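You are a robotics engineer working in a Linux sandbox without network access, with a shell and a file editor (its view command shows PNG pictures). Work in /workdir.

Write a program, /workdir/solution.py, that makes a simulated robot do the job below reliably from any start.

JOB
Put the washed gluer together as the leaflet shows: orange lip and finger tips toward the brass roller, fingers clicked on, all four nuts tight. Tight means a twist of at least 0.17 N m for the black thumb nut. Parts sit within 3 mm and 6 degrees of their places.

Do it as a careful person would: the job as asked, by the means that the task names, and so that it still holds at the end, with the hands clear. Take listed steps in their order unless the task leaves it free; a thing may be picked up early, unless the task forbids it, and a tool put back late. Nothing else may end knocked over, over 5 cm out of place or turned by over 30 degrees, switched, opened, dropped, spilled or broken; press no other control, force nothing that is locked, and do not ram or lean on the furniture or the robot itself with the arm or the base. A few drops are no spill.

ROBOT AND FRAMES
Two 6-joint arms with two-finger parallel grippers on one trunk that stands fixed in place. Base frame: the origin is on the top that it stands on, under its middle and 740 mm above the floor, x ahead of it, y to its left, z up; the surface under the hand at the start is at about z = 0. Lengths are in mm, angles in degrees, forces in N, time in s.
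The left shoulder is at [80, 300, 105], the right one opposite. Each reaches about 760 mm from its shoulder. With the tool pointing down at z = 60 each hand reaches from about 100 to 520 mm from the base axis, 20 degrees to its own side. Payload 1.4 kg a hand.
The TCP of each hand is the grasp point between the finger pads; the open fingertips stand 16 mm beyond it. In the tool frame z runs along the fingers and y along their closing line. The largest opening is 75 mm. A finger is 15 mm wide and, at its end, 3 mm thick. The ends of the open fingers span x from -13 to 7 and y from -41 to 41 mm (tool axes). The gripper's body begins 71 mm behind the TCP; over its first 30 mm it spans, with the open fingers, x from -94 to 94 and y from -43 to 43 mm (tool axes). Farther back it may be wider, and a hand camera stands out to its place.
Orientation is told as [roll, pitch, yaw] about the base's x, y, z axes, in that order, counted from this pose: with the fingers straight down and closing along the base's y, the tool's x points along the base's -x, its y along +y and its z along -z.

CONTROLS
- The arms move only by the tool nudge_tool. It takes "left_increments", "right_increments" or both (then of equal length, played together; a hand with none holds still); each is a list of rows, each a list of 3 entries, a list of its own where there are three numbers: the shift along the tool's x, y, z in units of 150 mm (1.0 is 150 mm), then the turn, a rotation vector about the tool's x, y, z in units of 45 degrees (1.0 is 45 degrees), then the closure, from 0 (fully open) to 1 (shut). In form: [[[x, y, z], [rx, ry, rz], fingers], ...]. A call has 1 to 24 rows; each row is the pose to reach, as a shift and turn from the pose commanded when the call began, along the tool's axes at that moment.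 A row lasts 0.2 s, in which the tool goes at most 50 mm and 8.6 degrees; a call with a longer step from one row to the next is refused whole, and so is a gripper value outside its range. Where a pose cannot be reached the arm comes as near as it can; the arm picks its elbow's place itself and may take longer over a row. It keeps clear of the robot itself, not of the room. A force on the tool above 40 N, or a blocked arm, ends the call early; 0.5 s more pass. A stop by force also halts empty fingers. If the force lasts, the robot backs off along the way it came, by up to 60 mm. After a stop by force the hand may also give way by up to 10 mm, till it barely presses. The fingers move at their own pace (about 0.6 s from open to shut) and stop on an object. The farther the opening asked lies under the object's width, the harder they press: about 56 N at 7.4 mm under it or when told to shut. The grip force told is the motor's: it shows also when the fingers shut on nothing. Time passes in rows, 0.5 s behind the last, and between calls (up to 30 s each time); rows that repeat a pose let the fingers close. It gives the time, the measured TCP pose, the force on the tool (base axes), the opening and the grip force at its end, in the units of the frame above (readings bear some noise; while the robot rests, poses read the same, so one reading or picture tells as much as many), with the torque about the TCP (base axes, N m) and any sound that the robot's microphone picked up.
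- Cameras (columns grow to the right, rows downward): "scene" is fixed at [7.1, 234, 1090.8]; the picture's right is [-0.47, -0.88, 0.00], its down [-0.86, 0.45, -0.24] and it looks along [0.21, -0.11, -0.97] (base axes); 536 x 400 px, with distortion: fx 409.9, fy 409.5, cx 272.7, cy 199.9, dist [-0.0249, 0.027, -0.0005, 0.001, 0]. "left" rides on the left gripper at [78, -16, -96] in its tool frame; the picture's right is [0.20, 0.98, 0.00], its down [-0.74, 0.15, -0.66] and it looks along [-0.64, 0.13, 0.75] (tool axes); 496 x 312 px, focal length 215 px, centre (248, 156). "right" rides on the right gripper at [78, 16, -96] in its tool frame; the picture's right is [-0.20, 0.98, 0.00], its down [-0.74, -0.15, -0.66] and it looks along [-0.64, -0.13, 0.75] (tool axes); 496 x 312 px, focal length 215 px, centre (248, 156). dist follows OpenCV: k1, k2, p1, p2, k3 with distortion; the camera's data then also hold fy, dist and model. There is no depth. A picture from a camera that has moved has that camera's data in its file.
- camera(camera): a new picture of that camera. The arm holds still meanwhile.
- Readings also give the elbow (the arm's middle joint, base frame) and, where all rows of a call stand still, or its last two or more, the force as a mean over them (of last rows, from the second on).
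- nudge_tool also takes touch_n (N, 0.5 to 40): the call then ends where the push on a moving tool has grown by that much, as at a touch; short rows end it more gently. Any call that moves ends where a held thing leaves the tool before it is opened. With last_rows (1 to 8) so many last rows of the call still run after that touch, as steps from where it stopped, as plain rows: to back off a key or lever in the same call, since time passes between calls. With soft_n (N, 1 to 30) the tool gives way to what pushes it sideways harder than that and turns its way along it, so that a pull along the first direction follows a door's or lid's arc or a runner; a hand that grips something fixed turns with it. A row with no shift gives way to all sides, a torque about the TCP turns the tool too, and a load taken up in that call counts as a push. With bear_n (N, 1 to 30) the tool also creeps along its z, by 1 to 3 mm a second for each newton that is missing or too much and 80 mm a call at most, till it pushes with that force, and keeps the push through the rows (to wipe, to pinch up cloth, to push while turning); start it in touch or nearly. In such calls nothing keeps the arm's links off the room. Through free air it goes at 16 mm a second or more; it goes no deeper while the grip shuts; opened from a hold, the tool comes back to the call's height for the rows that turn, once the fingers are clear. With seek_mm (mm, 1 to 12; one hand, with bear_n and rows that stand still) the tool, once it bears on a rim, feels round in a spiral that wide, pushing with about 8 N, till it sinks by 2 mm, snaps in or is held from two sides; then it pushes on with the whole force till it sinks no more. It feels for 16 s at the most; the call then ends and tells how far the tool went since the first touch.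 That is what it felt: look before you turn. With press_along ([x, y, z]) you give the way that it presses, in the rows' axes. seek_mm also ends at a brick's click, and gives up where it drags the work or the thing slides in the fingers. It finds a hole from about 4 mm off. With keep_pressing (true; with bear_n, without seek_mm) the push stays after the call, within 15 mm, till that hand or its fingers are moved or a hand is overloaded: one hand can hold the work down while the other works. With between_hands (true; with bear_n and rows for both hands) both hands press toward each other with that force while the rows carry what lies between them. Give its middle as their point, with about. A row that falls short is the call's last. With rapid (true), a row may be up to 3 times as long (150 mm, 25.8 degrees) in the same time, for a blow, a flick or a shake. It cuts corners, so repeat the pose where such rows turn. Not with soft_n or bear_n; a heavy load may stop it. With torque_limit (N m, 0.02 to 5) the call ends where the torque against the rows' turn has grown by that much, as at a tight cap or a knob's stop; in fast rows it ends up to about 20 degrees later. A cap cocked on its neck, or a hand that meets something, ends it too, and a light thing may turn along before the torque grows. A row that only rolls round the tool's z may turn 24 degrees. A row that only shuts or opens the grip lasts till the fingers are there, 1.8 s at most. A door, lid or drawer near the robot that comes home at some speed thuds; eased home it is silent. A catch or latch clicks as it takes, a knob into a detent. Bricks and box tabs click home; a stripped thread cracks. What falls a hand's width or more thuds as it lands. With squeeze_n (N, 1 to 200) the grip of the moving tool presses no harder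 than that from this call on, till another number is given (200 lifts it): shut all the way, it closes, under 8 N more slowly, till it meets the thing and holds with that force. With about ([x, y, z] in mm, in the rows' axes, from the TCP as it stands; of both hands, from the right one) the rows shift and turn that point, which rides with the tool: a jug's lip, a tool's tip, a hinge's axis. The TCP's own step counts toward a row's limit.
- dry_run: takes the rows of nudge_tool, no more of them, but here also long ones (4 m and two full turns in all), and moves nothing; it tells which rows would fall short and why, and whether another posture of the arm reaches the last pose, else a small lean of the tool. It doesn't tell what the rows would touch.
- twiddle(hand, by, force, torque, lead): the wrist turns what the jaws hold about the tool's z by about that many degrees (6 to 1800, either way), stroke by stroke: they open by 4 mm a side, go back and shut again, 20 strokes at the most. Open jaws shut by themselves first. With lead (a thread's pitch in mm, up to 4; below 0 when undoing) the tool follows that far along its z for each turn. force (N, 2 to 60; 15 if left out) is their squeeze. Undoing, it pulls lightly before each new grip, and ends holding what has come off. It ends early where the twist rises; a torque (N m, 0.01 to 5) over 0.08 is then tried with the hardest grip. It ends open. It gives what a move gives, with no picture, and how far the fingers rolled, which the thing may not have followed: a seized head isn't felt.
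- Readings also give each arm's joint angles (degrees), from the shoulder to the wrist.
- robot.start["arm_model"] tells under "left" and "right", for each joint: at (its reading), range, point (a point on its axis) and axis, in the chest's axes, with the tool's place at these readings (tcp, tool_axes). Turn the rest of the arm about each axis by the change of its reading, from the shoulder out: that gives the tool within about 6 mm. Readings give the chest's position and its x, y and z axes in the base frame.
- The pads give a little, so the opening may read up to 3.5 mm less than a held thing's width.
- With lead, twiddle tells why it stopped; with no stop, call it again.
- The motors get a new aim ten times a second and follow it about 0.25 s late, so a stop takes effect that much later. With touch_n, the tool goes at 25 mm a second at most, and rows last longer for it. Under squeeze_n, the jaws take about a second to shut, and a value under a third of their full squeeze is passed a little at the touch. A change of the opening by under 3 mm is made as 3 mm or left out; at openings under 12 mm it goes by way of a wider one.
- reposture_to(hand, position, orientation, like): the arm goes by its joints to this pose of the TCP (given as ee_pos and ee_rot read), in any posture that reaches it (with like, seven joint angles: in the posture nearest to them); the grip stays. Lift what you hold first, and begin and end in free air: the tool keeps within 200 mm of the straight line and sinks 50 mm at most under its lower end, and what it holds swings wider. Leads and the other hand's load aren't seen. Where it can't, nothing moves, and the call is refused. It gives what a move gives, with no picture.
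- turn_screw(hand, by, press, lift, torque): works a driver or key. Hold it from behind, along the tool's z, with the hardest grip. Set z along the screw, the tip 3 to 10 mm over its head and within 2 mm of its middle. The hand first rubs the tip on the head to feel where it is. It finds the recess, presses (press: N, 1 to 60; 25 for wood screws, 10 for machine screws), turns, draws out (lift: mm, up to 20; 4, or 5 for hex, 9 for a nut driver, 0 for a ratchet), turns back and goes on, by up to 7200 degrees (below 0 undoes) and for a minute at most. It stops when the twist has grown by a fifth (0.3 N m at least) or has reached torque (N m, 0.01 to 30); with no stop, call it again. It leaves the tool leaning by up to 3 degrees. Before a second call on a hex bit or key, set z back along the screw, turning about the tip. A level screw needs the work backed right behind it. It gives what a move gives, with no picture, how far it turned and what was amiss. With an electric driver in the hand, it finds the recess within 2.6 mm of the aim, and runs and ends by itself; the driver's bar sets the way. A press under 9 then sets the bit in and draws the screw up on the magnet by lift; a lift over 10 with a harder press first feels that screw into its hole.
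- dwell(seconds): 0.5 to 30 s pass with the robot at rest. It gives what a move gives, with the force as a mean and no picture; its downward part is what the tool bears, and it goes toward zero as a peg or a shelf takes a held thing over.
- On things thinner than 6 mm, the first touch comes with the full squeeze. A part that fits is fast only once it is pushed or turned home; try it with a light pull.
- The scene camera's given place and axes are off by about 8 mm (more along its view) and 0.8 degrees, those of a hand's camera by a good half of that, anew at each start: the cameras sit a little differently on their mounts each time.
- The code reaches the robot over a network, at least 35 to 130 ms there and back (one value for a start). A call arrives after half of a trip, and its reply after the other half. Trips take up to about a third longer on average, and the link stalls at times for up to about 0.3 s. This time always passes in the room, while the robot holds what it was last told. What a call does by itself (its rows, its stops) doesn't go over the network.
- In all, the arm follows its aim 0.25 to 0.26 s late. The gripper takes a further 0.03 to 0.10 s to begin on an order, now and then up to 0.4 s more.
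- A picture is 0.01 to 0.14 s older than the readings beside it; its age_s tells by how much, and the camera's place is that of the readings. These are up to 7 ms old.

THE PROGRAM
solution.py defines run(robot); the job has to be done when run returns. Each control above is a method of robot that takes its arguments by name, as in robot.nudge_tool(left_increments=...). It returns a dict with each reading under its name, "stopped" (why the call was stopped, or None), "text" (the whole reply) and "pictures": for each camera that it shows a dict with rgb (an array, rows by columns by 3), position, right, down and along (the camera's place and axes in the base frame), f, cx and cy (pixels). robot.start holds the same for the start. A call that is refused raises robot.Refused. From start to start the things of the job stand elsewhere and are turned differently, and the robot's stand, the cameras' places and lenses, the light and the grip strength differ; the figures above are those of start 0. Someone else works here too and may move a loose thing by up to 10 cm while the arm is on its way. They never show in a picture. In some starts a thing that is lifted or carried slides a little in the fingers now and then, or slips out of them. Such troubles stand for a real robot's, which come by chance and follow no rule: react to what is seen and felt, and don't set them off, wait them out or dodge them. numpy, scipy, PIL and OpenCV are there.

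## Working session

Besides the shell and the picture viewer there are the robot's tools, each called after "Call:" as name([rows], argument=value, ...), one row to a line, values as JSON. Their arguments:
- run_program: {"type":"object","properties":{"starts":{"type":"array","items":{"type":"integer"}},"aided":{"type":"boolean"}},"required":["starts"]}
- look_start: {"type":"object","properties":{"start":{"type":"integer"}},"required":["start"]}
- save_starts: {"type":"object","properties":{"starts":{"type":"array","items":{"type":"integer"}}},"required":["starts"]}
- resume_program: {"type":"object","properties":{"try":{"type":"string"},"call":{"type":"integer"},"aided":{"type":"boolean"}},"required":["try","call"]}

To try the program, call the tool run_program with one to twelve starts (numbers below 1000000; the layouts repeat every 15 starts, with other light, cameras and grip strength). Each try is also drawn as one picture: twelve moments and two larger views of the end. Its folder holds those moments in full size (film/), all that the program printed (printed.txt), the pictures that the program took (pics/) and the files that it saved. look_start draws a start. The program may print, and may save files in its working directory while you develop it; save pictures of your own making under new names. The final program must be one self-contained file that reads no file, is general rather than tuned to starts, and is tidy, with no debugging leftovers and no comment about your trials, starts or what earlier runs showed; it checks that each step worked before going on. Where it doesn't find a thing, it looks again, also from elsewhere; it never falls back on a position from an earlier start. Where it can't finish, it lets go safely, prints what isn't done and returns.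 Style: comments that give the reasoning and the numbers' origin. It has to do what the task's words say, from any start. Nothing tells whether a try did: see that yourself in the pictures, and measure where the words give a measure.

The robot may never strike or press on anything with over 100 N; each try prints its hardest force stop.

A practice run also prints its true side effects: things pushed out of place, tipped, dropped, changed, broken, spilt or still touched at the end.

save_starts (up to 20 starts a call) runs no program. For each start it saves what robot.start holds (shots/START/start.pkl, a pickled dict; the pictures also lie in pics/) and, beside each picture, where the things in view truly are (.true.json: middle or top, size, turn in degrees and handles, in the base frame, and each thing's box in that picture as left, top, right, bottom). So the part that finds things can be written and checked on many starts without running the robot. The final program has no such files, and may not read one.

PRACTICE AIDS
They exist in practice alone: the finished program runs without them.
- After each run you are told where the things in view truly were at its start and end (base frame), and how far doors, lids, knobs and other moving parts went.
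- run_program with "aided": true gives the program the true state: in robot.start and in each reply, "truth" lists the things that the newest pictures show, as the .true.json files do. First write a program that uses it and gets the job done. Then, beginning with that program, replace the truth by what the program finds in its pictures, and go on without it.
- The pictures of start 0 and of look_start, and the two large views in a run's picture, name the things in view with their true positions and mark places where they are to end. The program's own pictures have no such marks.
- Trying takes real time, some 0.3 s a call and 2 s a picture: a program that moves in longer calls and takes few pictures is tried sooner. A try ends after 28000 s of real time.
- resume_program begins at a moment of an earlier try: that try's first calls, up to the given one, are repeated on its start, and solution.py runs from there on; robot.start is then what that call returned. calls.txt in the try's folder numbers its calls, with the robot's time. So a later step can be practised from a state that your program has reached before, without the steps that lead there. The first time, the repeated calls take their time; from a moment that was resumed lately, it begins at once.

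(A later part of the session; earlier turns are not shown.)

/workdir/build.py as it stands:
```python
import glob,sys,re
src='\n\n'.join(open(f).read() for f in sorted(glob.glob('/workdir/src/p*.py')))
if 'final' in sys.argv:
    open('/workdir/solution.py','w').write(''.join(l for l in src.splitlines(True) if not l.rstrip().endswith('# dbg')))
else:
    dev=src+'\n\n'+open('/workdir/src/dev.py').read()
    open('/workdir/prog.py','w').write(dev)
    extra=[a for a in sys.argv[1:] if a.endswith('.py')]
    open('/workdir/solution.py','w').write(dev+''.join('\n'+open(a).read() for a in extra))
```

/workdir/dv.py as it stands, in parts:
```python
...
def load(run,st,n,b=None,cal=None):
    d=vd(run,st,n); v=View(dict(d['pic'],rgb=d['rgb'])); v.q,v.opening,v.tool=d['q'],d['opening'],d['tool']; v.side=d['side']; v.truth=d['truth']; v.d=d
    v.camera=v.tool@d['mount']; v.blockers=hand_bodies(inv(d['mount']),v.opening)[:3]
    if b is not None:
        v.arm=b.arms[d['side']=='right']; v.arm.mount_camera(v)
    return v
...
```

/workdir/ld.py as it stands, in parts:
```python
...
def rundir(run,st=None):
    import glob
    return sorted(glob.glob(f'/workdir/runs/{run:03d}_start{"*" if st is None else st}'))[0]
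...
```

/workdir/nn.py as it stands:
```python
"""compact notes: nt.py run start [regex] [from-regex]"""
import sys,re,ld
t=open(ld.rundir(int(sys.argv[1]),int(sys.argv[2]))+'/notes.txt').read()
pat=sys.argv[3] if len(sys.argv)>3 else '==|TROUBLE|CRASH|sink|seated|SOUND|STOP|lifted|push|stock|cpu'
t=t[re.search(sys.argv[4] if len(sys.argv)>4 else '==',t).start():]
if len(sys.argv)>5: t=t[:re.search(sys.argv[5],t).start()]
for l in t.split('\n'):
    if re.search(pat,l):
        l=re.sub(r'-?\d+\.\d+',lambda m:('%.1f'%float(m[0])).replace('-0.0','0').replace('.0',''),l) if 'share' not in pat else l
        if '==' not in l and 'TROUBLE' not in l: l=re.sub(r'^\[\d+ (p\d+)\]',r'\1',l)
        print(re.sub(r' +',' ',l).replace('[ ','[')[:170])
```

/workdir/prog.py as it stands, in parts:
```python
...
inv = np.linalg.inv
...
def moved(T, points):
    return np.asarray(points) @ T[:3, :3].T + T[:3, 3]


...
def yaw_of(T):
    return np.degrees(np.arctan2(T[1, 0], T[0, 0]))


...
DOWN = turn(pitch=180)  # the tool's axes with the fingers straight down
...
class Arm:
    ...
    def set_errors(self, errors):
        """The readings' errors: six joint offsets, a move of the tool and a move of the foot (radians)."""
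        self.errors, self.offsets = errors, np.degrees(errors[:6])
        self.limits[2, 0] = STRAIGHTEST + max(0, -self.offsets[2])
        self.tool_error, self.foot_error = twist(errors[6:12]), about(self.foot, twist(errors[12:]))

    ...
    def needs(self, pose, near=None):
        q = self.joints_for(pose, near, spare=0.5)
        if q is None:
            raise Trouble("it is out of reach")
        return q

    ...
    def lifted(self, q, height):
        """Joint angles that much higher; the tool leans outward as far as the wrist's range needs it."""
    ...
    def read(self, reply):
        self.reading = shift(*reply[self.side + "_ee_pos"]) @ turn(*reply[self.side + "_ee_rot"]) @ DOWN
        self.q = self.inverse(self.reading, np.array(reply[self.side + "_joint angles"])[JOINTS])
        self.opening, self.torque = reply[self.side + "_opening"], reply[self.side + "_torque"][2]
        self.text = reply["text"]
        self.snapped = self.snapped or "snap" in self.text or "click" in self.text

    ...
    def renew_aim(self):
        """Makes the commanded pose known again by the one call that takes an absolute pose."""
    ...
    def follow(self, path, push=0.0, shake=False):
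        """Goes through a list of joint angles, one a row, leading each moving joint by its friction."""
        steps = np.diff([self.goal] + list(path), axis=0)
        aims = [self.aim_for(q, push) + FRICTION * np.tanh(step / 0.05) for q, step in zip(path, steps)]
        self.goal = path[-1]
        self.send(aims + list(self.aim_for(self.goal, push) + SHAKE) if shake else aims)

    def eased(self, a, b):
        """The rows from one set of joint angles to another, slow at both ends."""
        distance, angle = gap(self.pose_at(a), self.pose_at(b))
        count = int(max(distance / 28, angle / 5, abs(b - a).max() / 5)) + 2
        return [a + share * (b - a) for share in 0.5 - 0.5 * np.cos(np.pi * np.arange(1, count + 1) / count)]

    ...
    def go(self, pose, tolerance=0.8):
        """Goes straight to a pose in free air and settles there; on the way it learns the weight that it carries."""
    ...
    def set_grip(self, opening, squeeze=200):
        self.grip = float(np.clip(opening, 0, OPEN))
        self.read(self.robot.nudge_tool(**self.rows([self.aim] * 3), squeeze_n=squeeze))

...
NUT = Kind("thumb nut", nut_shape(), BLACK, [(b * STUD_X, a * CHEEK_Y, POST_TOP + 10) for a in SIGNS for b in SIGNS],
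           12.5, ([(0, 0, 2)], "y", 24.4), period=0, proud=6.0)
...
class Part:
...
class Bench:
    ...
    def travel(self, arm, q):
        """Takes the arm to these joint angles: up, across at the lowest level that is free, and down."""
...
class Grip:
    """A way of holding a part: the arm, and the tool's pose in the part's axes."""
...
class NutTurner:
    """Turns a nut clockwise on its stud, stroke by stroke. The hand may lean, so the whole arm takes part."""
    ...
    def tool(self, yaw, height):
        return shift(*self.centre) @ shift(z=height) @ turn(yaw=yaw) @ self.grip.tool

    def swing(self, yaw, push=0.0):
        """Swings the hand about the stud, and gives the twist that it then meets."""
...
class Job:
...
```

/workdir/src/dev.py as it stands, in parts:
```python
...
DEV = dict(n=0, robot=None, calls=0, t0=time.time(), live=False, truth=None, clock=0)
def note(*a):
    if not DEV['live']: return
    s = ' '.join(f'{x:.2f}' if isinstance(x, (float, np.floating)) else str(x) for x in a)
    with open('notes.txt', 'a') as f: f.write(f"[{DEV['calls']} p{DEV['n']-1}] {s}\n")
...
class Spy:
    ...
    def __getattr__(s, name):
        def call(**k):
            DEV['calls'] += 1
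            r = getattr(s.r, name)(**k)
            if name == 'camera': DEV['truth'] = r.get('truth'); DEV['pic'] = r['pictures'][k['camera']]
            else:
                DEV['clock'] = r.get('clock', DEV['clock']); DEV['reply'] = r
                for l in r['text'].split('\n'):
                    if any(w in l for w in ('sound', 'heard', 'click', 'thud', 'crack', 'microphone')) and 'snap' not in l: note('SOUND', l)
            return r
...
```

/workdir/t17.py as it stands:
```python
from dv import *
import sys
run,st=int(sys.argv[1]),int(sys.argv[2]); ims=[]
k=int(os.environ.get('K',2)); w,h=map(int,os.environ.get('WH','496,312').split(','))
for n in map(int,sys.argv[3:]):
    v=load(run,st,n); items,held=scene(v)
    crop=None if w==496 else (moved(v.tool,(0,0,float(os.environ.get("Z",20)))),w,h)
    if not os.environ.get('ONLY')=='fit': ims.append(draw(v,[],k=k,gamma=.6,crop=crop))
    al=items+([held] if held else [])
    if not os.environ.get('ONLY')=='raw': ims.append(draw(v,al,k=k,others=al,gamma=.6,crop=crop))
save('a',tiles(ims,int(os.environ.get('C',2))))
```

View /workdir/v/a.png

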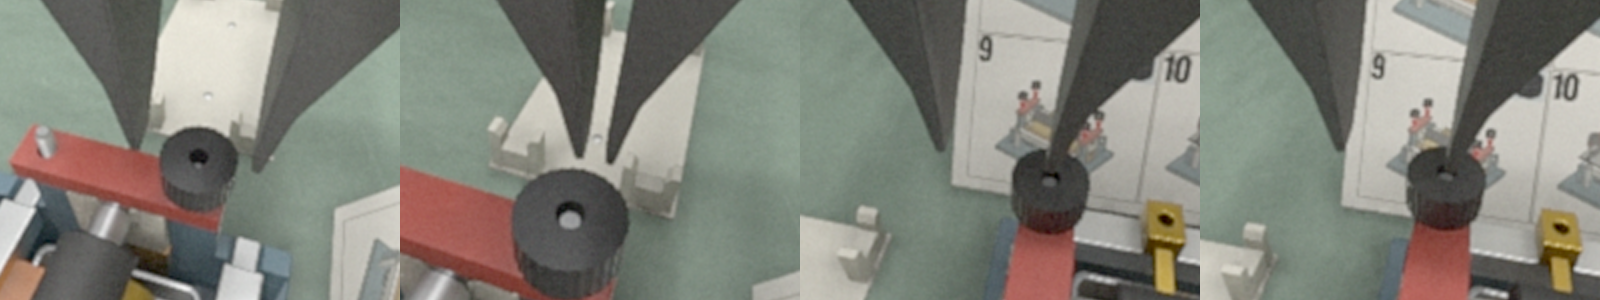

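```bash
cd /workdir && export OMP_NUM_THREADS=1 OPENBLAS_NUM_THREADS=1 && grep -H cpu runs/021*/notes.txt | cut -c1-100; python3 - <<'E'
from dv import *
import re
for st,ns in ((33,(159,160,161)),(35,(182,183,184))):
    for n in ns:
        v=load(21,st,n); F=v.d['world']['frame']; tip=moved(inv(F@NUT.seats[0])@v.tool,(1.6,0,16)); print(st,n,tip,v.q,yaw_of(v.tool@DOWN))
# lag and trim at the first 'go' after each tightening
for st in (31,32):
    L=open(ld.rundir(21,st)+'/notes.txt').read().split('\n')
    for i,l in enumerate(L):
        if 'stroke 200' in l:
            print(st,[x[:120] for x in L[i:i+14] if '  go' in x][:1])
E
sed -n 1,3p runs/021_start33/printed.txt
```

```text
runs/021_start30/notes.txt:[119 p33] cpu 42.65 real 193.01 clock 178.70
runs/021_start31/notes.txt:[1546 p204] cpu 154.91 real 3688.69 clock 2665.20
runs/021_start32/notes.txt:[1378 p189] cpu 132.90 real 3443.42 clock 2416.20
runs/021_start33/notes.txt:[1390 p288] cpu 224.13 real 2401.96 clock 2194.90
runs/021_start34/notes.txt:[865 p124] cpu 77.58 real 1523.81 clock 1325.00
runs/021_start35/notes.txt:[1874 p392] cpu 260.27 real 3162.01 clock 2956.90
33 159 [-0.47  0.22 25.56] [ 17.69  13.11  86.68  79.05  88.32 113.31] 94.02908059561166
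33 160 [-3.24 37.32 -3.8 ] [ 16.19  12.42  93.2   75.93  96.31 113.51] 95.58944679117337
33 161 [-1.18 15.96 26.4 ] [22.44 20.64 75.81 77.37 94.54 24.19] 0.13621933883842668
35 182 [ 0.22  0.67 25.84] [ 22.31  17.15  80.14  83.22  98.48 105.61] 84.8202048521877
35 183 [ 1.28 19.21  1.65] [ 21.52  16.84  85.83  79.25 102.43 105.17] 84.9547807447178
35 184 [-0.32  2.54 29.67] [24.08 20.84 74.4  76.84 94.39 23.15] 0.7937524059143792
31 ['[1018 p174]    go 3 [ 0.28  0.07 -0.43] -0.86 [-0.27  0.02 -0.18 -0.04  0.12 -0.07]']
31 ['[1168 p182]    go 1 [-0.49 -0.51 -0.51] -0.01 [ 0.01  0.03 -0.02 -0.03  0.02 -0.01]']
31 ['[1343 p190]    go 3 [0.65 0.27 0.03] 0.78 [ 0.02  0.24 -0.39  0.29 -0.05  0.13]']
31 ['[1515 p198]    go 4 [ 0.81  0.55 -1.15] 1.08 [-0.01  0.05 -0.33  0.43 -0.1   0.1 ]']
32 ['[867 p158]    go 4 [ 1.55 -0.64 -0.17] 0.74 [ 0.04 -0.19  0.21  0.07  0.03 -0.08]']
32 ['[1022 p166]    go 1 [ 0.34 -0.43 -0.35] 0.05 [ 0.02  0.03 -0.03 -0.   -0.    0.  ]']
32 ['[1194 p174]    go 0 [-0.36 -0.41 -1.55] 0.24 [ 0.03  0.03 -0.01 -0.03  0.04 -0.02]']
32 ['[1350 p183]    go 4 [-0.91  0.17 -0.52] 0.94 [ 0.12  0.31 -0.37  0.17  0.07 -0.11]']
Stopped (thumb nut: stopped in row 14 (left hand): the arm was blocked (hand on something outside); the commanded pose is now the measured one). Not done: thumb nut, thumb nut, thumb nut, thumb nut, feed plate
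```

```bash
cd /workdir && export OMP_NUM_THREADS=1 OPENBLAS_NUM_THREADS=1 && python3 - <<'E'
s=open('src/dev.py').read()
s=s.replace("""            if name == 'camera': DEV""","""            with open('replies.txt', 'a') as f: f.write(f"#{DEV['calls']} {name} {r.get('text', '') if name != 'camera' else ''}\\n")
            if name == 'camera': DEV""")
open('src/dev.py','w').write(s)
E
cat > e5.py <<'E'
@guarded
def run(robot):
    j = Job(robot); b = j.bench; arm = b.arms[0]
    d = pickle.load(open('/workdir/runs/021_start33/state/05.pkl', 'rb'))
    arm.set_errors(d['arms'][0]['errors']); b.frame = d['frame']
    arm.follow(arm.eased(arm.goal, arm.lifted(arm.goal, 70))); arm.renew_aim()
    nut = Part(NUT, None); nut.seat = NUT.seats[0]
    for first, last, z in ((94, -76, 20), (80, -60, 20)):
        t = NutTurner(j.handler, nut, Grip(arm, NUT, (0, 0, 3.5), 0, 0), [first, last]); t.height = z
        b.travel(arm, arm.needs(t.tool(first, 22))); arm.renew_aim(); arm.go(t.tool(first, z))
        for k in range(6):
            arm.set_grip(0, 30)
            for y in np.linspace(first, last, 4)[1:]: t.swing(y, 1.5)
            a = arm.lag; q = arm.q
            arm.follow([arm.q]); arm.set_grip(33); t.swing(first)
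            note('X', a, arm.lag, arm.q - arm.goal, q.round())
E
python3 build.py e5.py
```

```text
(no output)
```

Call:
run_program(starts=[33])

```text
start 33: the program ran to its end; ended at 208 s after 95 calls; force stops 0; side effects: none; picture: runs/022_start33/film.png
truly, at the start (base frame, mm): bronze bearing middle [162.0, 420.0, 15.0], turned -96.0 degrees; nylon bearing middle [225.0, -349.0, 16.0], turned -105.0 degrees; red cheek cap middle [363.0, 474.0, 5.0], turned -59.0 degrees; bronze bearing middle [223.0, 413.0, 15.0], turned -100.0 degrees; nylon bearing middle [484.0, -332.0, 16.0], turned -108.0 degrees; red cheek cap middle [225.0, -297.0, 5.0], turned -112.0 degrees; steel glue pan middle [214.0, 293.0, 12.0], turned -64.0 degrees; brass glue roller middle [324.0, 315.0, 25.0], turned -90.0 degrees; black rubber roller middle [396.0, 315.0, 25.0], turned -90.0 degrees; orange wiper bar middle [302.0, -186.0, 8.0], turned -89.0 degrees; peg bar middle [350.0, -175.0, 11.0], turned -88.0 degrees; steel feed plate middle [233.0, -170.0, 17.0], turned -93.0 degrees; black thumb nut middle [165.0, 55.0, 7.0], turned -77.0 degrees; black thumb nut middle [193.0, 138.0, 7.0], turned -116.0 degrees; black thumb nut middle [169.0, 10.0, 7.0], turned -85.0 degrees; black thumb nut middle [219.0, -48.0, 7.0], turned -110.0 degrees
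truly, at the end (base frame, mm): bronze bearing middle [162.0, 420.0, 15.0], turned -96.0 degrees; nylon bearing middle [225.0, -349.0, 16.0], turned -105.0 degrees; red cheek cap middle [363.0, 474.0, 5.0], turned -59.0 degrees; bronze bearing middle [223.0, 413.0, 15.0], turned -100.0 degrees; nylon bearing middle [484.0, -332.0, 16.0], turned -108.0 degrees; red cheek cap middle [225.0, -297.0, 5.0], turned -112.0 degrees; steel glue pan middle [214.0, 293.0, 12.0], turned -64.0 degrees; brass glue roller middle [324.0, 315.0, 25.0], turned -90.0 degrees; black rubber roller middle [396.0, 315.0, 25.0], turned -90.0 degrees; orange wiper bar middle [302.0, -186.0, 8.0], turned -89.0 degrees; peg bar middle [350.0, -175.0, 11.0], turned -88.0 degrees; steel feed plate middle [233.0, -170.0, 17.0], turned -93.0 degrees; black thumb nut middle [165.0, 55.0, 7.0], turned -77.0 degrees; black thumb nut middle [193.0, 138.0, 7.0], turned -116.0 degrees; black thumb nut middle [169.0, 10.0, 7.0], turned -85.0 degrees; black thumb nut middle [219.0, -48.0, 7.0], turned -110.0 degrees
```

```bash
cd /workdir && grep " X " runs/022_start33/notes.txt | cut -c1-170; grep -v "^left_\|^right_\|^clock\|^chest" runs/022_start33/replies.txt | sed 's/^#[0-9]* //' | sed 's/[0-9.-]\+/N/g' | sort | uniq -c | sort -rn | head -8 | cut -c1-250
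```

```text
[14 p-1] X [ 0.29 -0.91 -4.53] [ 0.53  0.9  -0.44] [-0.23  0.2  -0.14  0.09 -0.08 -0.39] [ 30.  26.  71.  83.  88. -45.]
[21 p-1] X [-0.5   0.01 -4.42] [ 0.43  0.31 -0.86] [-0.09  0.09  0.09 -0.14 -0.04 -0.06] [ 30.  25.  71.  82.  88. -45.]
[28 p-1] X [ 0.67 -1.12 -3.83] [-0.36  0.04 -1.44] [ 0.    0.16  0.11 -0.01 -0.02 -0.07] [ 30.  26.  71.  83.  88. -45.]
[35 p-1] X [ 0.58 -0.02 -3.93] [ 0.72  0.1  -0.56] [-0.13  0.2  -0.1  -0.01 -0.17  0.  ] [ 29.  26.  71.  83.  88. -45.]
[42 p-1] X [ 0.2  -0.11 -4.21] [-0.97  0.24 -0.25] [-0.03 -0.04  0.11  0.15 -0.11  0.09] [ 30.  26.  71.  83.  88. -44.]
[49 p-1] X [ 0.37 -1.31 -4.03] [ 0.92  0.19 -0.25] [-0.19  0.37 -0.38  0.2  -0.21 -0.26] [ 30.  26.  71.  83.  88. -45.]
[60 p-1] X [ 0.13 -0.54 -4.55] [ 0.05 -0.86 -0.56] [ 0.1   0.24 -0.17  0.07 -0.06 -0.16] [ 28.  27.  69.  83.  88. -30.]
[67 p-1] X [ 0.83 -0.56 -4.33] [ 0.46 -0.67 -1.34] [-0.01  0.47 -0.27  0.12 -0.19 -0.28] [ 28.  28.  68.  84.  88. -30.]
[74 p-1] X [ 1.22 -1.05 -5.25] [ 0.15 -1.06 -1.07] [ 0.09  0.21  0.   -0.1  -0.16  0.03] [ 28.  28.  68.  83.  88. -30.]
[81 p-1] X [ 0.14 -0.43 -5.04] [-1.33 -0.53 -1.14] [ 0.11  0.05  0.21  0.07 -0.09  0.05] [ 28.  28.  68.  83.  88. -30.]
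[88 p-1] X [ 1.02 -1.05 -5.35] [-1.54 -1.71 -1.36] [ 0.26  0.11  0.19  0.01 -0.19 -0.  ] [ 28.  28.  68.  83.  88. -30.]
[95 p-1] X [ 0.62 -1.44 -4.54] [-0.74 -1.03 -1.26] [ 0.22  0.1   0.15 -0.1   0.04 -0.15] [ 28.  28.  68.  84.  88. -30.]
     90 nudge_tool clock: N
     90 left joints allow a turn about the tool's z of: [N, N]
      3 reposture_to clock: N
      2 dry_run every row is in reach
```

```bash
cd /workdir && export OMP_NUM_THREADS=1 OPENBLAS_NUM_THREADS=1 && for s in 31 33 34 35; do grep "  frame" runs/021_start$s/notes.txt | awk -v s=$s '$4<0.66 && $5>60 {print s, $2, $4, $5}' | head -14 | tr '\n' ';'; echo; done; python3 nn.py 21 31 . 'p66\] ==' 'p81\] ==' | cut -c1-110; K=2 ONLY=fit python3 t17.py 21 31 71 85
```

```text
31 p71] 0.47 310;31 p72] 0.50 312;31 p86] 0.55 311;31 p87] 0.49 312;31 p92] 0.64 256;31 p93] 0.58 229;31 p95] 0.59 231;31 p188] 0.65 462;
33 p81] 0.62 359;33 p95] 0.65 240;33 p96] 0.61 237;33 p97] 0.65 240;33 p124] 0.56 317;33 p140] 0.62 200;33 p155] 0.60 105;33 p187] 0.36 100;33 p210] 0.32 107;33 p233] 0.28 105;
34 p40] 0.59 302;34 p79] 0.52 297;34 p80] 0.54 301;34 p81] 0.62 371;34 p99] 0.65 234;34 p118] 0.60 181;34 p119] 0.62 179;34 p120] 0.53 179;
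35 p38] 0.61 342;35 p39] 0.63 357;35 p63] 0.64 271;35 p64] 0.61 282;35 p94] 0.36 224;35 p123] 0.64 280;35 p208] 0.29 75;35 p209] 0.11 71;35 p210] 0.27 70;35 p211] 0.18 219;35 p231] 0.23 345;35 p295] 0.17 83;35 p319] 0.20 82;35 p343] 0.15 86;
p66] == peg bar ('right', (0, -20, 3), 0, 21) True [413.5 65.1 40.8 0. 0. 0.7]
p67 lying 0.9 0.9 289 [3.3 0.3 -0.5 0 0.2 -0.2]
p67 go 4 [0 -1.5 -0.1] 0.3 [0 0 0 0 0 0.1]
p68 lying 0.8 0.8 298 [0.5 -1 0.2 -0.1 0 0]
p68 at grasp [1.1 0.7 1.9]
p68 closed 15.4 [0.9 -0.1 0.6] 53
p68 go 1 [1.2 0.1 0.5] 1.5 [0 -0. -0. 0 0 0.1]
p68 lifted 1.5 15.4
p69 held 82/85 [-0.3 0.1 0.1 -0.5 0.1 -0.1]
p70 held 75/78 [-0.4 0.2 0.1 -0.6 0 -0.3]
p70 frame 0.8 402 [-1.2 1.2 0.5 0.1 -0.6 0.1]
p70 go 0 [-0.1 0.5 -1.3 ] 1.5 [0 0 0 0 0 0]
p71 held 82/83 [-0.3 0.3 0.1 -0.8 0.3 -0.3]
p71 frame 0.5 310 [0 -0.5 -0.3 -0.1 0 0.3]
p71 WIDE frame 0.6 323 [0.6 1.4 0.6 -0.1 -0.1 -0.1]
p71 line up [-0.8 0.5 -1.7 -0.3 0 0.2]
p71 go 1 [0.3 0.4 -1.8] 1.5 [0 0 0.3 -0.2 0 0]
p72 held 82/83 [-0.4 0.4 0.1 -0.8 0.3 -0.3]
p72 frame 0.5 312 [-0.6 0 0.2 0.2 -0.4 0]
p72 WIDE frame 0.5 312 [0.4 1.4 0 0.4 -0.2 -0.1]
p72 line up [0 -0.6 -1.9 -0.5 0.2 0]
p72 go 3 [-0.2 0.3 -0.4] 1.4 [-0. 0 0.1 -0.1 0 0]
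p72 end first -1 2.1,6.1,21.7,4.4 2.4,3.3,21.2,4.8 0.8,4,23.8,2.3 1.7,5.5,22.9,2.1
p72 sink 2,5.3,22.8 0.9,3.6,18.4 0.7,2.4,13.3 1.7,2,13.5 0.6,2.6,13.8 1.4,1.6,13
p72 go 0 [0.6 -0.3 -1.2] 1.3 [0. 0 0.1 -0.1 0 -0.1]
p73 held SLID 39/85 [4 0.3 3.4 -0.6 -4 0]
p73 frame 0.8 309 [-0.8 -0.6 -0.2 0 -0.2 0.1]
p73 line up [0.2 -0.1 -5.5 4 0.1 -0.5]
[322 p73] TROUBLE the way is out of reach
p74 held 82/89 [-0.1 -0.2 0 0.2 -0.1 0.1]
p74 go 1 [-0.1 -0.3 -0.7] 1.5 [0 0 0 0.1 0 0. ]
p74 down [1.8 0.2 3.3]
p74 released [-0.1 -0.1 0.1]
[332 p74] == peg bar ('right', (0, -35, 3), 0, 21) True [413.5 65.1 40.8 0. 0. 0.7]
p75 lying 0.9 0.9 300 [-0.1 0 -0.3 0.2 0.1 -0.3]
p75 go 1 [-0.4 -0.6 0] 0.1 [0 -0. 0. 0 0 0]
p76 lying 0.9 0.9 298 [0.7 0.9 0 -0.1 0 0.1]
p76 at grasp [0.1 1.1 2.2 ]
p76 closed 15.4 [-0.2 1.3 1.8] 52.6
p76 STOP right stopped in row 7 (right hand): the held thing left the tool; the commanded pose is now the meas
[342 p76] TROUBLE stopped in row 7 (right hand): the held thing left the tool; the commanded pose is now the m
p81 stock peg bar 0.9@383,-176,-0,2
[360 
```

View /workdir/v/a.png

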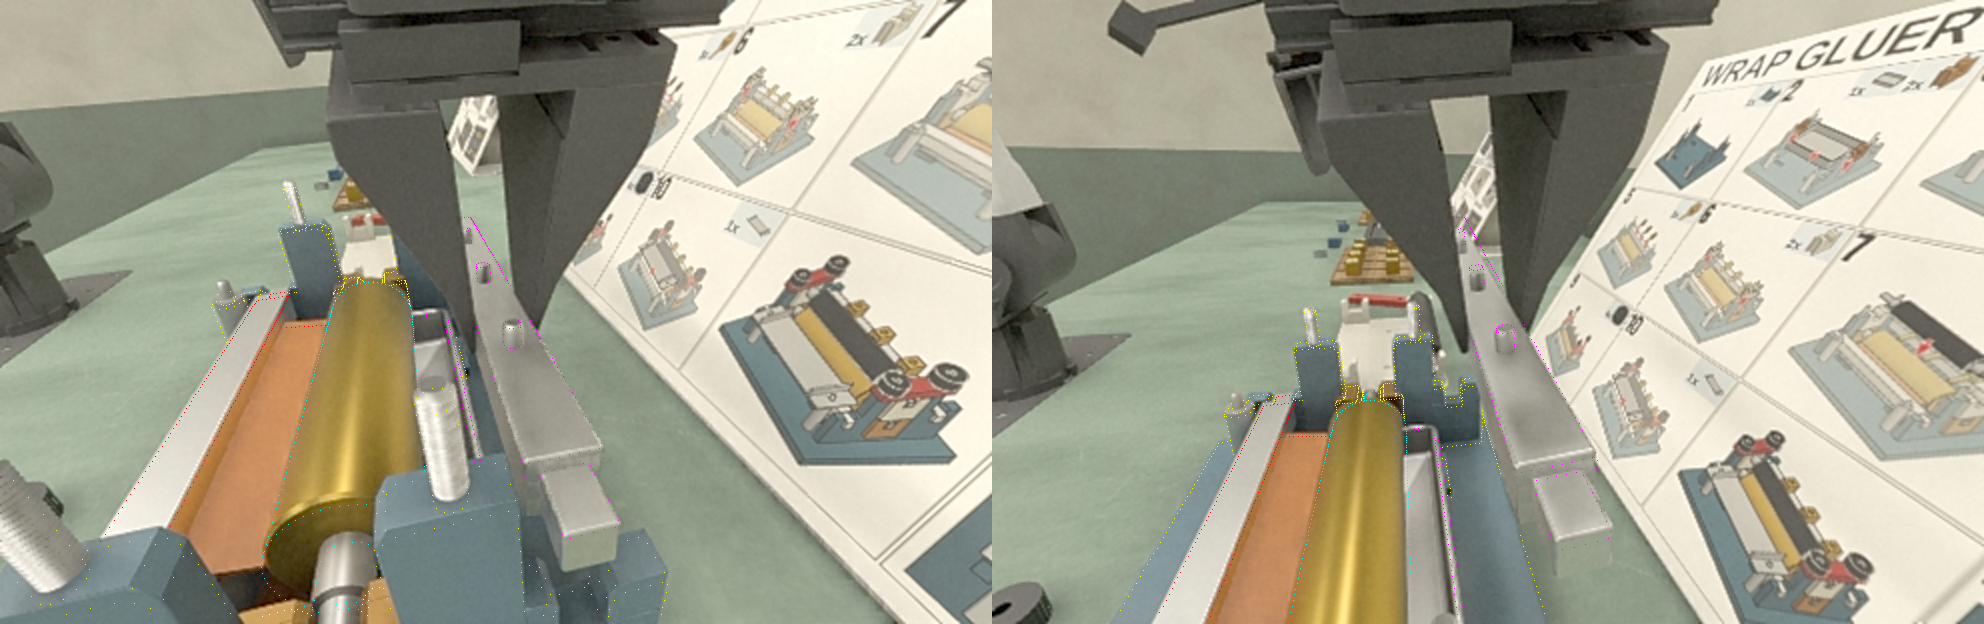

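```bash
cd /workdir && ls && wc -l src/*.py && cat src/p0_head.py src/p3_arm.py
```

```text
build.py
dv.py
e1.py
e2.py
e3.py
e4.py
e5.py
ex.py
fm.py
gm.pkl
gm.py
kin.py
ld.py
mask5.pkl
meas.py
nn.py
pics
pm.py
prog.py
runs
shots
solution.py
src
src_v1
ss.py
start0
t1.pkl
t1.py
t10.py
t11.py
t12.py
t13.py
t14.py
t15.py
t16.py
t17.py
t18.py
t19.py
t2.pkl
t2.py
t20.py
t21.py
t22.py
t23.py
t24.py
t25.py
t26.py
t27.py
t28.py
t29.py
t3.pkl
t3.py
t30.py
t31.py
t4.pkl
t4.py
t5.py
t6.py
t7.py
t8.pkl
t8.py
t9.py
v
    57 src/dev.py
    96 src/p0_head.py
   312 src/p1_shapes.py
   192 src/p2_vision.py
   268 src/p3_arm.py
   213 src/p4_parts.py
   285 src/p5_bench.py
   140 src/p6_plans.py
   310 src/p7_handling.py
    81 src/p8_nuts.py
   108 src/p9_job.py
  2062 total
"""Assembles the wrap gluer in the order of its leaflet.

The arms' readings are off by millimetres and degrees, while the fits leave about half a millimetre.
So every part, the frame and the robot's own fingers are described as solids, and their edges are
fitted to the hand cameras' pictures. A held part is steered by where it is seen against the frame.

Lengths are in mm, forces in N; angles are in degrees unless they are rotation vectors (radians).
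Poses are 4 x 4 matrices.
"""
import cv2
import numpy as np
from scipy.spatial import ConvexHull
from scipy.spatial.transform import Rotation

inv = np.linalg.inv
norm = np.linalg.norm


class Trouble(Exception):
    """A step did not work out; the caller looks again and retries, or gives up."""


# ---------------------------------------------------------------------------------------------
# Poses
# ---------------------------------------------------------------------------------------------

def twist(x):
    """The pose with shift x[:3] and rotation vector x[3:]."""
    T = np.eye(4)
    T[:3, :3] = cv2.Rodrigues(np.array(x[3:], float))[0]
    T[:3, 3] = x[:3]
    return T


def untwist(T):
    return np.concatenate([T[:3, 3], cv2.Rodrigues(T[:3, :3].copy())[0][:, 0]])


def skew(v):
    return np.array([[0, -v[2], v[1]], [v[2], 0, -v[0]], [-v[1], v[0], 0]])


def adjoint(T):
    """Takes a small motion (shift, rotation vector) from the pose's own axes into the outer ones."""
    R = T[:3, :3]
    return np.block([[R, skew(T[:3, 3]) @ R], [np.zeros((3, 3)), R]])


def shift(x=0.0, y=0.0, z=0.0):
    return twist([x, y, z, 0, 0, 0])


def turn(roll=0.0, pitch=0.0, yaw=0.0):
    T = np.eye(4)
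    T[:3, :3] = Rotation.from_euler("xyz", [roll, pitch, yaw], degrees=True).as_matrix()
    return T


def moved(T, points):
    return np.asarray(points) @ T[:3, :3].T + T[:3, 3]


def about(point, T):
    """The motion T with its turn taken about `point`."""
    return shift(*point) @ T @ shift(*-np.asarray(point))


def raised(T, height):
    return shift(z=height) @ T


def yaw_of(T):
    return np.degrees(np.arctan2(T[1, 0], T[0, 0]))


def tilt_of(T):
    return np.degrees(np.arccos(np.clip(T[2, 2], -1, 1)))


def gap(A, B):
    """Distance and angle between two poses."""
    x = untwist(inv(A) @ B)
    return norm(x[:3]), np.degrees(norm(x[3:]))


def blend(A, B, share):
    x = untwist(inv(A) @ B)
    return A @ twist(x * share)


DOWN = turn(pitch=180)  # the tool's axes with the fingers straight down


def tool_pose(position, yaw=0.0, lean=0.0):
    """Fingers down, leaning away from the camera by `lean`; the camera looks toward `yaw`."""
    return shift(*position) @ turn(pitch=-lean, yaw=yaw) @ DOWN
# ---------------------------------------------------------------------------------------------
# The arms
# ---------------------------------------------------------------------------------------------

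JOINTS = [0, 1, 3, 4, 5, 6]  # the readings' third joint is a dummy
OPEN = 75.0
STIFFNESS = np.array([80.0, 85, 80, 10, 10, 10])  # N m per radian, from the joints' give under a load
STRAIGHTEST = 39.0  # with the elbow bent less than this, the readings go off by 5 to 15 mm
FRICTION = 0.1  # degrees by which a sliding joint trails its aim
# A joint sticks up to 0.4 degrees off its aim. A shake that dies away leaves it in the middle.
SHAKE = np.outer([0.9, -0.8, 0.7, -0.6, 0.5, -0.4, 0.3, 0], [1, 1, -1, 1, 1, 1])


class Arm:
    """One arm. Its methods take true poses and allow for the errors of the readings."""

    def __init__(self, robot, side):
        self.robot, self.side = robot, side
        self.sign = 1 if side == "left" else -1
        model, chest = robot.start["arm_model"][side], np.round(robot.start["chest position"])
        self.rest, self.limits = np.array(model["at"])[JOINTS], np.array(model["range"])[JOINTS]
        axes, points = np.array(model["axis"])[JOINTS], np.array(model["point"])[JOINTS] + chest
        self.foot = points[0] * [1, 1, 0]
        self.screws = np.zeros((6, 4, 4))
        for screw, axis, point in zip(self.screws, axes / norm(axes, axis=1, keepdims=True), points):
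            screw[:3] = np.c_[skew(axis), np.cross(point, axis)]
        self.rest_pose = shift(*model["tcp"] + chest)
        self.rest_pose[:3, :3] = Rotation.from_matrix(np.array(model["tool_axes"]).T).as_matrix()
        self.set_errors(np.zeros(18))
        self.q, self.snapped = self.rest, False
        self.read(robot.start)
        self.mount = inv(self.reading) @ View(robot.start["pictures"][side]).camera
        self.aim, self.aim_known = self.reading, False  # the commanded pose, which no reply tells
        self.goal = self.q  # where the joints are meant to be
        self.trim = np.zeros(6)  # what the aim needs beyond that, in degrees
        self.weight, self.load_point = 0.0, np.zeros(3)  # the load, and its place in the tool's axes
        self.grip = OPEN  # the opening asked for
        self.held = None
        self.stop = ""  # why a move was last cut short

    # Kinematics

    def set_errors(self, errors):
        """The readings' errors: six joint offsets, a move of the tool and a move of the foot (radians)."""
        self.errors, self.offsets = errors, np.degrees(errors[:6])
        self.limits[2, 0] = STRAIGHTEST + max(0, -self.offsets[2])
        self.tool_error, self.foot_error = twist(errors[6:12]), about(self.foot, twist(errors[12:]))

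    def forward(self, q):
        """The pose that is read at these joint angles, and the joints' motions in the tool's axes."""
        t = np.radians(q - self.rest)[:, None, None]
        turns = np.eye(4) + np.sin(t) * self.screws + (1 - np.cos(t)) * (self.screws @ self.screws)
        chain = [self.rest_pose]
        for T in turns[::-1]:
            chain.append(T @ chain[-1])
        outer = np.array(chain[5::-1])
        motions = inv(outer) @ self.screws @ outer
        return chain[-1], motions[:, [0, 1, 2, 2, 0, 1], [3, 3, 3, 1, 2, 0]].T

    def inverse(self, pose, q):
        scale = np.array([1, 1, 1, 200, 200, 200])  # the wrist is about 200 mm long
        for _ in range(25):
            here, J = self.forward(q)
            error, J = scale * untwist(inv(here) @ pose), scale[:, None] * J
            if abs(error).max() < 0.01:
                return q
            step = np.degrees(np.linalg.solve(J.T @ J + 9 * np.eye(6), J.T @ error))
            q = q + step * min(1, 25 / abs(step).max())
        return None

    def pose_at(self, q):
        return self.foot_error @ self.forward(q + self.offsets)[0] @ self.tool_error

    def joints_for(self, pose, near=None, spare=1.0):
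        """Joint angles for a true pose, or None if it would leave less than `spare` degrees to a limit."""
        if near is None:
            bearing = self.bearing_of(pose[:3, 3])
            roll = (yaw_of(pose @ DOWN) - bearing + 180) % 360 - 180
            near = np.array([-self.sign * bearing, 30, 80, 60, 90, self.sign * roll])
        q = self.inverse(inv(self.foot_error) @ pose @ inv(self.tool_error), near + self.offsets)
        return None if q is None or self.spare(q - self.offsets) < spare else q - self.offsets

    def needs(self, pose, near=None):
        q = self.joints_for(pose, near, spare=0.5)
        if q is None:
            raise Trouble("it is out of reach")
        return q

    def spare(self, q):
        return min((q - self.limits[:, 0]).min(), (self.limits[:, 1] - q).min())

    def bearing_of(self, point):
        return np.degrees(np.arctan2(point[1] - self.foot[1], point[0] - self.foot[0]))

    def lifted(self, q, height):
        """Joint angles that much higher; the tool leans outward as far as the wrist's range needs it."""
        pose = raised(self.pose_at(q), height)
        outward = turn(yaw=self.bearing_of(pose[:3, 3]))
        for lean in range(0, 50, 3):
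            higher = self.joints_for(about(pose[:3, 3], outward @ turn(pitch=-lean) @ inv(outward)) @ pose, q,
                                     min(4, self.spare(q)))
            if higher is not None:
                return higher
        return None

    def give(self, q, force):
        """By how much the aim must lead the joints for the tool to exert a force at the load point."""
        pose, J = self.forward(q)
        force = (self.foot_error @ self.forward(q + self.offsets)[0])[:3, :3].T @ force
        return np.degrees(J.T @ np.r_[force, np.cross(self.load_point, force)] / 1000 / STIFFNESS)

    # Commands

    @property
    def pose(self):
        return self.pose_at(self.q)

    @property
    def lag(self):
        """How far the load point is from its goal, in the base's axes."""
        return moved(self.pose, self.load_point) - moved(self.pose_at(self.goal), self.load_point)

    def read(self, reply):
        self.reading = shift(*reply[self.side + "_ee_pos"]) @ turn(*reply[self.side + "_ee_rot"]) @ DOWN
        self.q = self.inverse(self.reading, np.array(reply[self.side + "_joint angles"])[JOINTS])
        self.opening, self.torque = reply[self.side + "_opening"], reply[self.side + "_torque"][2]
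        self.text = reply["text"]
        self.snapped = self.snapped or "snap" in self.text or "click" in self.text

    def rows(self, poses):
        steps = [untwist(inv(self.aim) @ pose) for pose in poses]
        for last, x in zip(steps, steps[1:]):
            if norm(x[3:] - last[3:]) > np.pi:  # past half a turn, a rotation vector flips
                x[3:] *= 1 - 2 * np.pi / norm(x[3:])
        return {self.side + "_increments": [[list(x[:3] / 150), list(np.degrees(x[3:]) / 45), 1 - self.grip / OPEN]
                                            for x in steps]}

    def send(self, aims):
        """Plays a row for each set of joint angles."""
        poses = [self.aim]
        for q in aims:
            last, pose = poses[-1], self.forward(q)[0]
            distance, angle = gap(last, pose)
            count = int(max(distance / 48, angle / 8.2)) + 1  # a row may be 50 mm and 8.6 degrees long
            poses += [blend(last, pose, (k + 1) / count) for k in range(count)]
        for first in range(1, len(poses), 24):
            reply = self.robot.nudge_tool(**self.rows(poses[first:first + 24]))
            self.read(reply)
            self.aim = poses[first:first + 24][-1]
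            if reply["stopped"] or "out of reach" in self.text:
                self.aim, self.goal = self.reading, self.q
                self.aim_known = "now the measured one" in self.text
                note('STOP', self.side, reply["stopped"], [l for l in self.text.split('\n') if 'reach' in l])  # dbg
                self.stop = reply["stopped"] or "the pose is out of reach"
                raise Trouble(self.stop)

    def aim_for(self, q, push=0.0):
        return q + self.trim + self.give(q, np.array([0, 0, self.weight - push]))

    def renew_aim(self):
        """Makes the commanded pose known again by the one call that takes an absolute pose."""
        angles = Rotation.from_matrix((self.aim @ DOWN)[:3, :3]).as_euler("xyz", degrees=True)
        try:
            self.read(self.robot.reposture_to(hand=self.side, position=list(self.aim[:3, 3]),
                                              orientation=list(angles), like=list(np.insert(self.q, 2, 0))))
            self.aim_known, self.trim = True, np.zeros(6)
        except self.robot.Refused:
            pass  # settling makes up for a wrong aim, only more slowly

    def follow(self, path, push=0.0, shake=False):
        """Goes through a list of joint angles, one a row, leading each moving joint by its friction."""
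        steps = np.diff([self.goal] + list(path), axis=0)
        aims = [self.aim_for(q, push) + FRICTION * np.tanh(step / 0.05) for q, step in zip(path, steps)]
        self.goal = path[-1]
        self.send(aims + list(self.aim_for(self.goal, push) + SHAKE) if shake else aims)

    def eased(self, a, b):
        """The rows from one set of joint angles to another, slow at both ends."""
        distance, angle = gap(self.pose_at(a), self.pose_at(b))
        count = int(max(distance / 28, angle / 5, abs(b - a).max() / 5)) + 2
        return [a + share * (b - a) for share in 0.5 - 0.5 * np.cos(np.pi * np.arange(1, count + 1) / count)]

    def straight(self, pose, step=10.0, push=0.0, shake=False):
        """Goes in a straight line, `step` mm a row."""
        start, path = self.pose_at(self.goal), [self.goal]
        distance, angle = gap(start, pose)
        count = int(max(distance, 3 * angle) / step) + 1
        for k in range(count):
            path.append(self.joints_for(blend(start, pose, (k + 1) / count), path[-1], 0))
            if path[-1] is None:
                raise Trouble("the way is out of reach")
        self.follow(path[1:], push, shake)

    def rise(self, height):
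        path = [self.lifted(self.goal, z) for z in np.linspace(0, height, int(height / 8) + 2)[1:]]
        self.follow([self.goal] + [q for q in path if q is not None])

    def shake(self):
        self.send(self.aim_for(self.goal) + SHAKE)

    def go(self, pose, tolerance=0.8):
        """Goes straight to a pose in free air and settles there; on the way it learns the weight that it carries."""
        self.straight(pose, shake=True)
        likely = self.held.kind.weight if self.held else 0.0
        for attempt in range(5):
            if attempt:
                self.shake()
            lag, error = self.lag, self.goal - self.q
            # Each landing scatters by 0.4 mm, so little is learnt from a small miss.
            gain = 0.9 if norm(lag) > 2.5 else 0.2
            per_newton = self.give(self.goal, np.array([0, 0, 1.0]))
            extra = per_newton @ error / (per_newton @ per_newton)
            # The limits keep a hand that is held up from pressing harder and harder.
            self.weight = np.clip(self.weight + gain * extra, likely - 2, likely + 2.5)
            self.trim = np.clip(self.trim + 0.5 * gain * (error - extra * per_newton), -1.5, 1.5)
            if norm(lag[:2]) < tolerance and abs(lag[2]) < 2 * tolerance:
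                break
        note('   go', attempt, lag, self.weight, self.trim)  # dbg
        if norm(lag) > 5:
            self.relax(likely)
            raise Trouble("the hand is held up")

    def relax(self, weight):
        """Stops pushing: the arm stays where it is and bears this weight."""
        self.goal, self.weight, self.trim = self.q, weight, np.zeros(6)
        self.send([self.aim_for(self.goal)] * 2)

    def set_grip(self, opening, squeeze=200):
        self.grip = float(np.clip(opening, 0, OPEN))
        self.read(self.robot.nudge_tool(**self.rows([self.aim] * 3), squeeze_n=squeeze))

    def picture(self):
        view = View(self.robot.camera(camera=self.side)["pictures"][self.side])
        view.arm, view.q, view.opening = self, self.q, self.opening
        self.mount_camera(view)
        keep(self, view)  # dbg
        return view

    def mount_camera(self, view):
        view.tool = self.pose_at(view.q)
        view.camera = view.tool @ self.mount
        view.blockers = hand_bodies(inv(self.mount), view.opening)[:3]

    def calibrate_camera(self):
        """Finds the camera's place on the hand from the outlines of the fingers at three openings."""
        views = []
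        for opening in (15, 45, OPEN):
            self.set_grip(opening)
            views.append(self.picture())
        for view in views:
            view.camera, view.blockers = np.eye(4), []
        told, best = inv(self.mount), Fit(None)
        prior = np.diag(sigmas(4, 0.5) ** -2.0)  # as the task gives the mount's error
        for start in [told] + [view.slide(JAW, [told @ jaw], 22)[0] @ inv(jaw)
                               for view in views[1:] for jaw in jaw_poses(view.opening)]:
            tool = start
            for reach in (8, 6, 4, 3, 2, 1.5, 1.5):
                parts = []
                for view in views:
                    jaws = [tool @ jaw for jaw in jaw_poses(view.opening)]
                    for jaw, other in (jaws, jaws[::-1]):
                        rows = view.visible_edges(JAW, jaw, [(JAW, other)])
                        parts.append(view.equations(rows, jaw, np.eye(4), reach))
                H, g, share = (sum(column) for column in zip(*parts))
                tool = twist(np.linalg.solve(H + prior, g - prior @ untwist(tool @ inv(told)))) @ tool
            best = max(best, Fit(tool, share / len(parts)), key=lambda fit: fit.share)
        note('mount', self.side, best.share, untwist(best.pose @ inv(told)) * U)  # dbg
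        self.mount = inv(best.pose)
```

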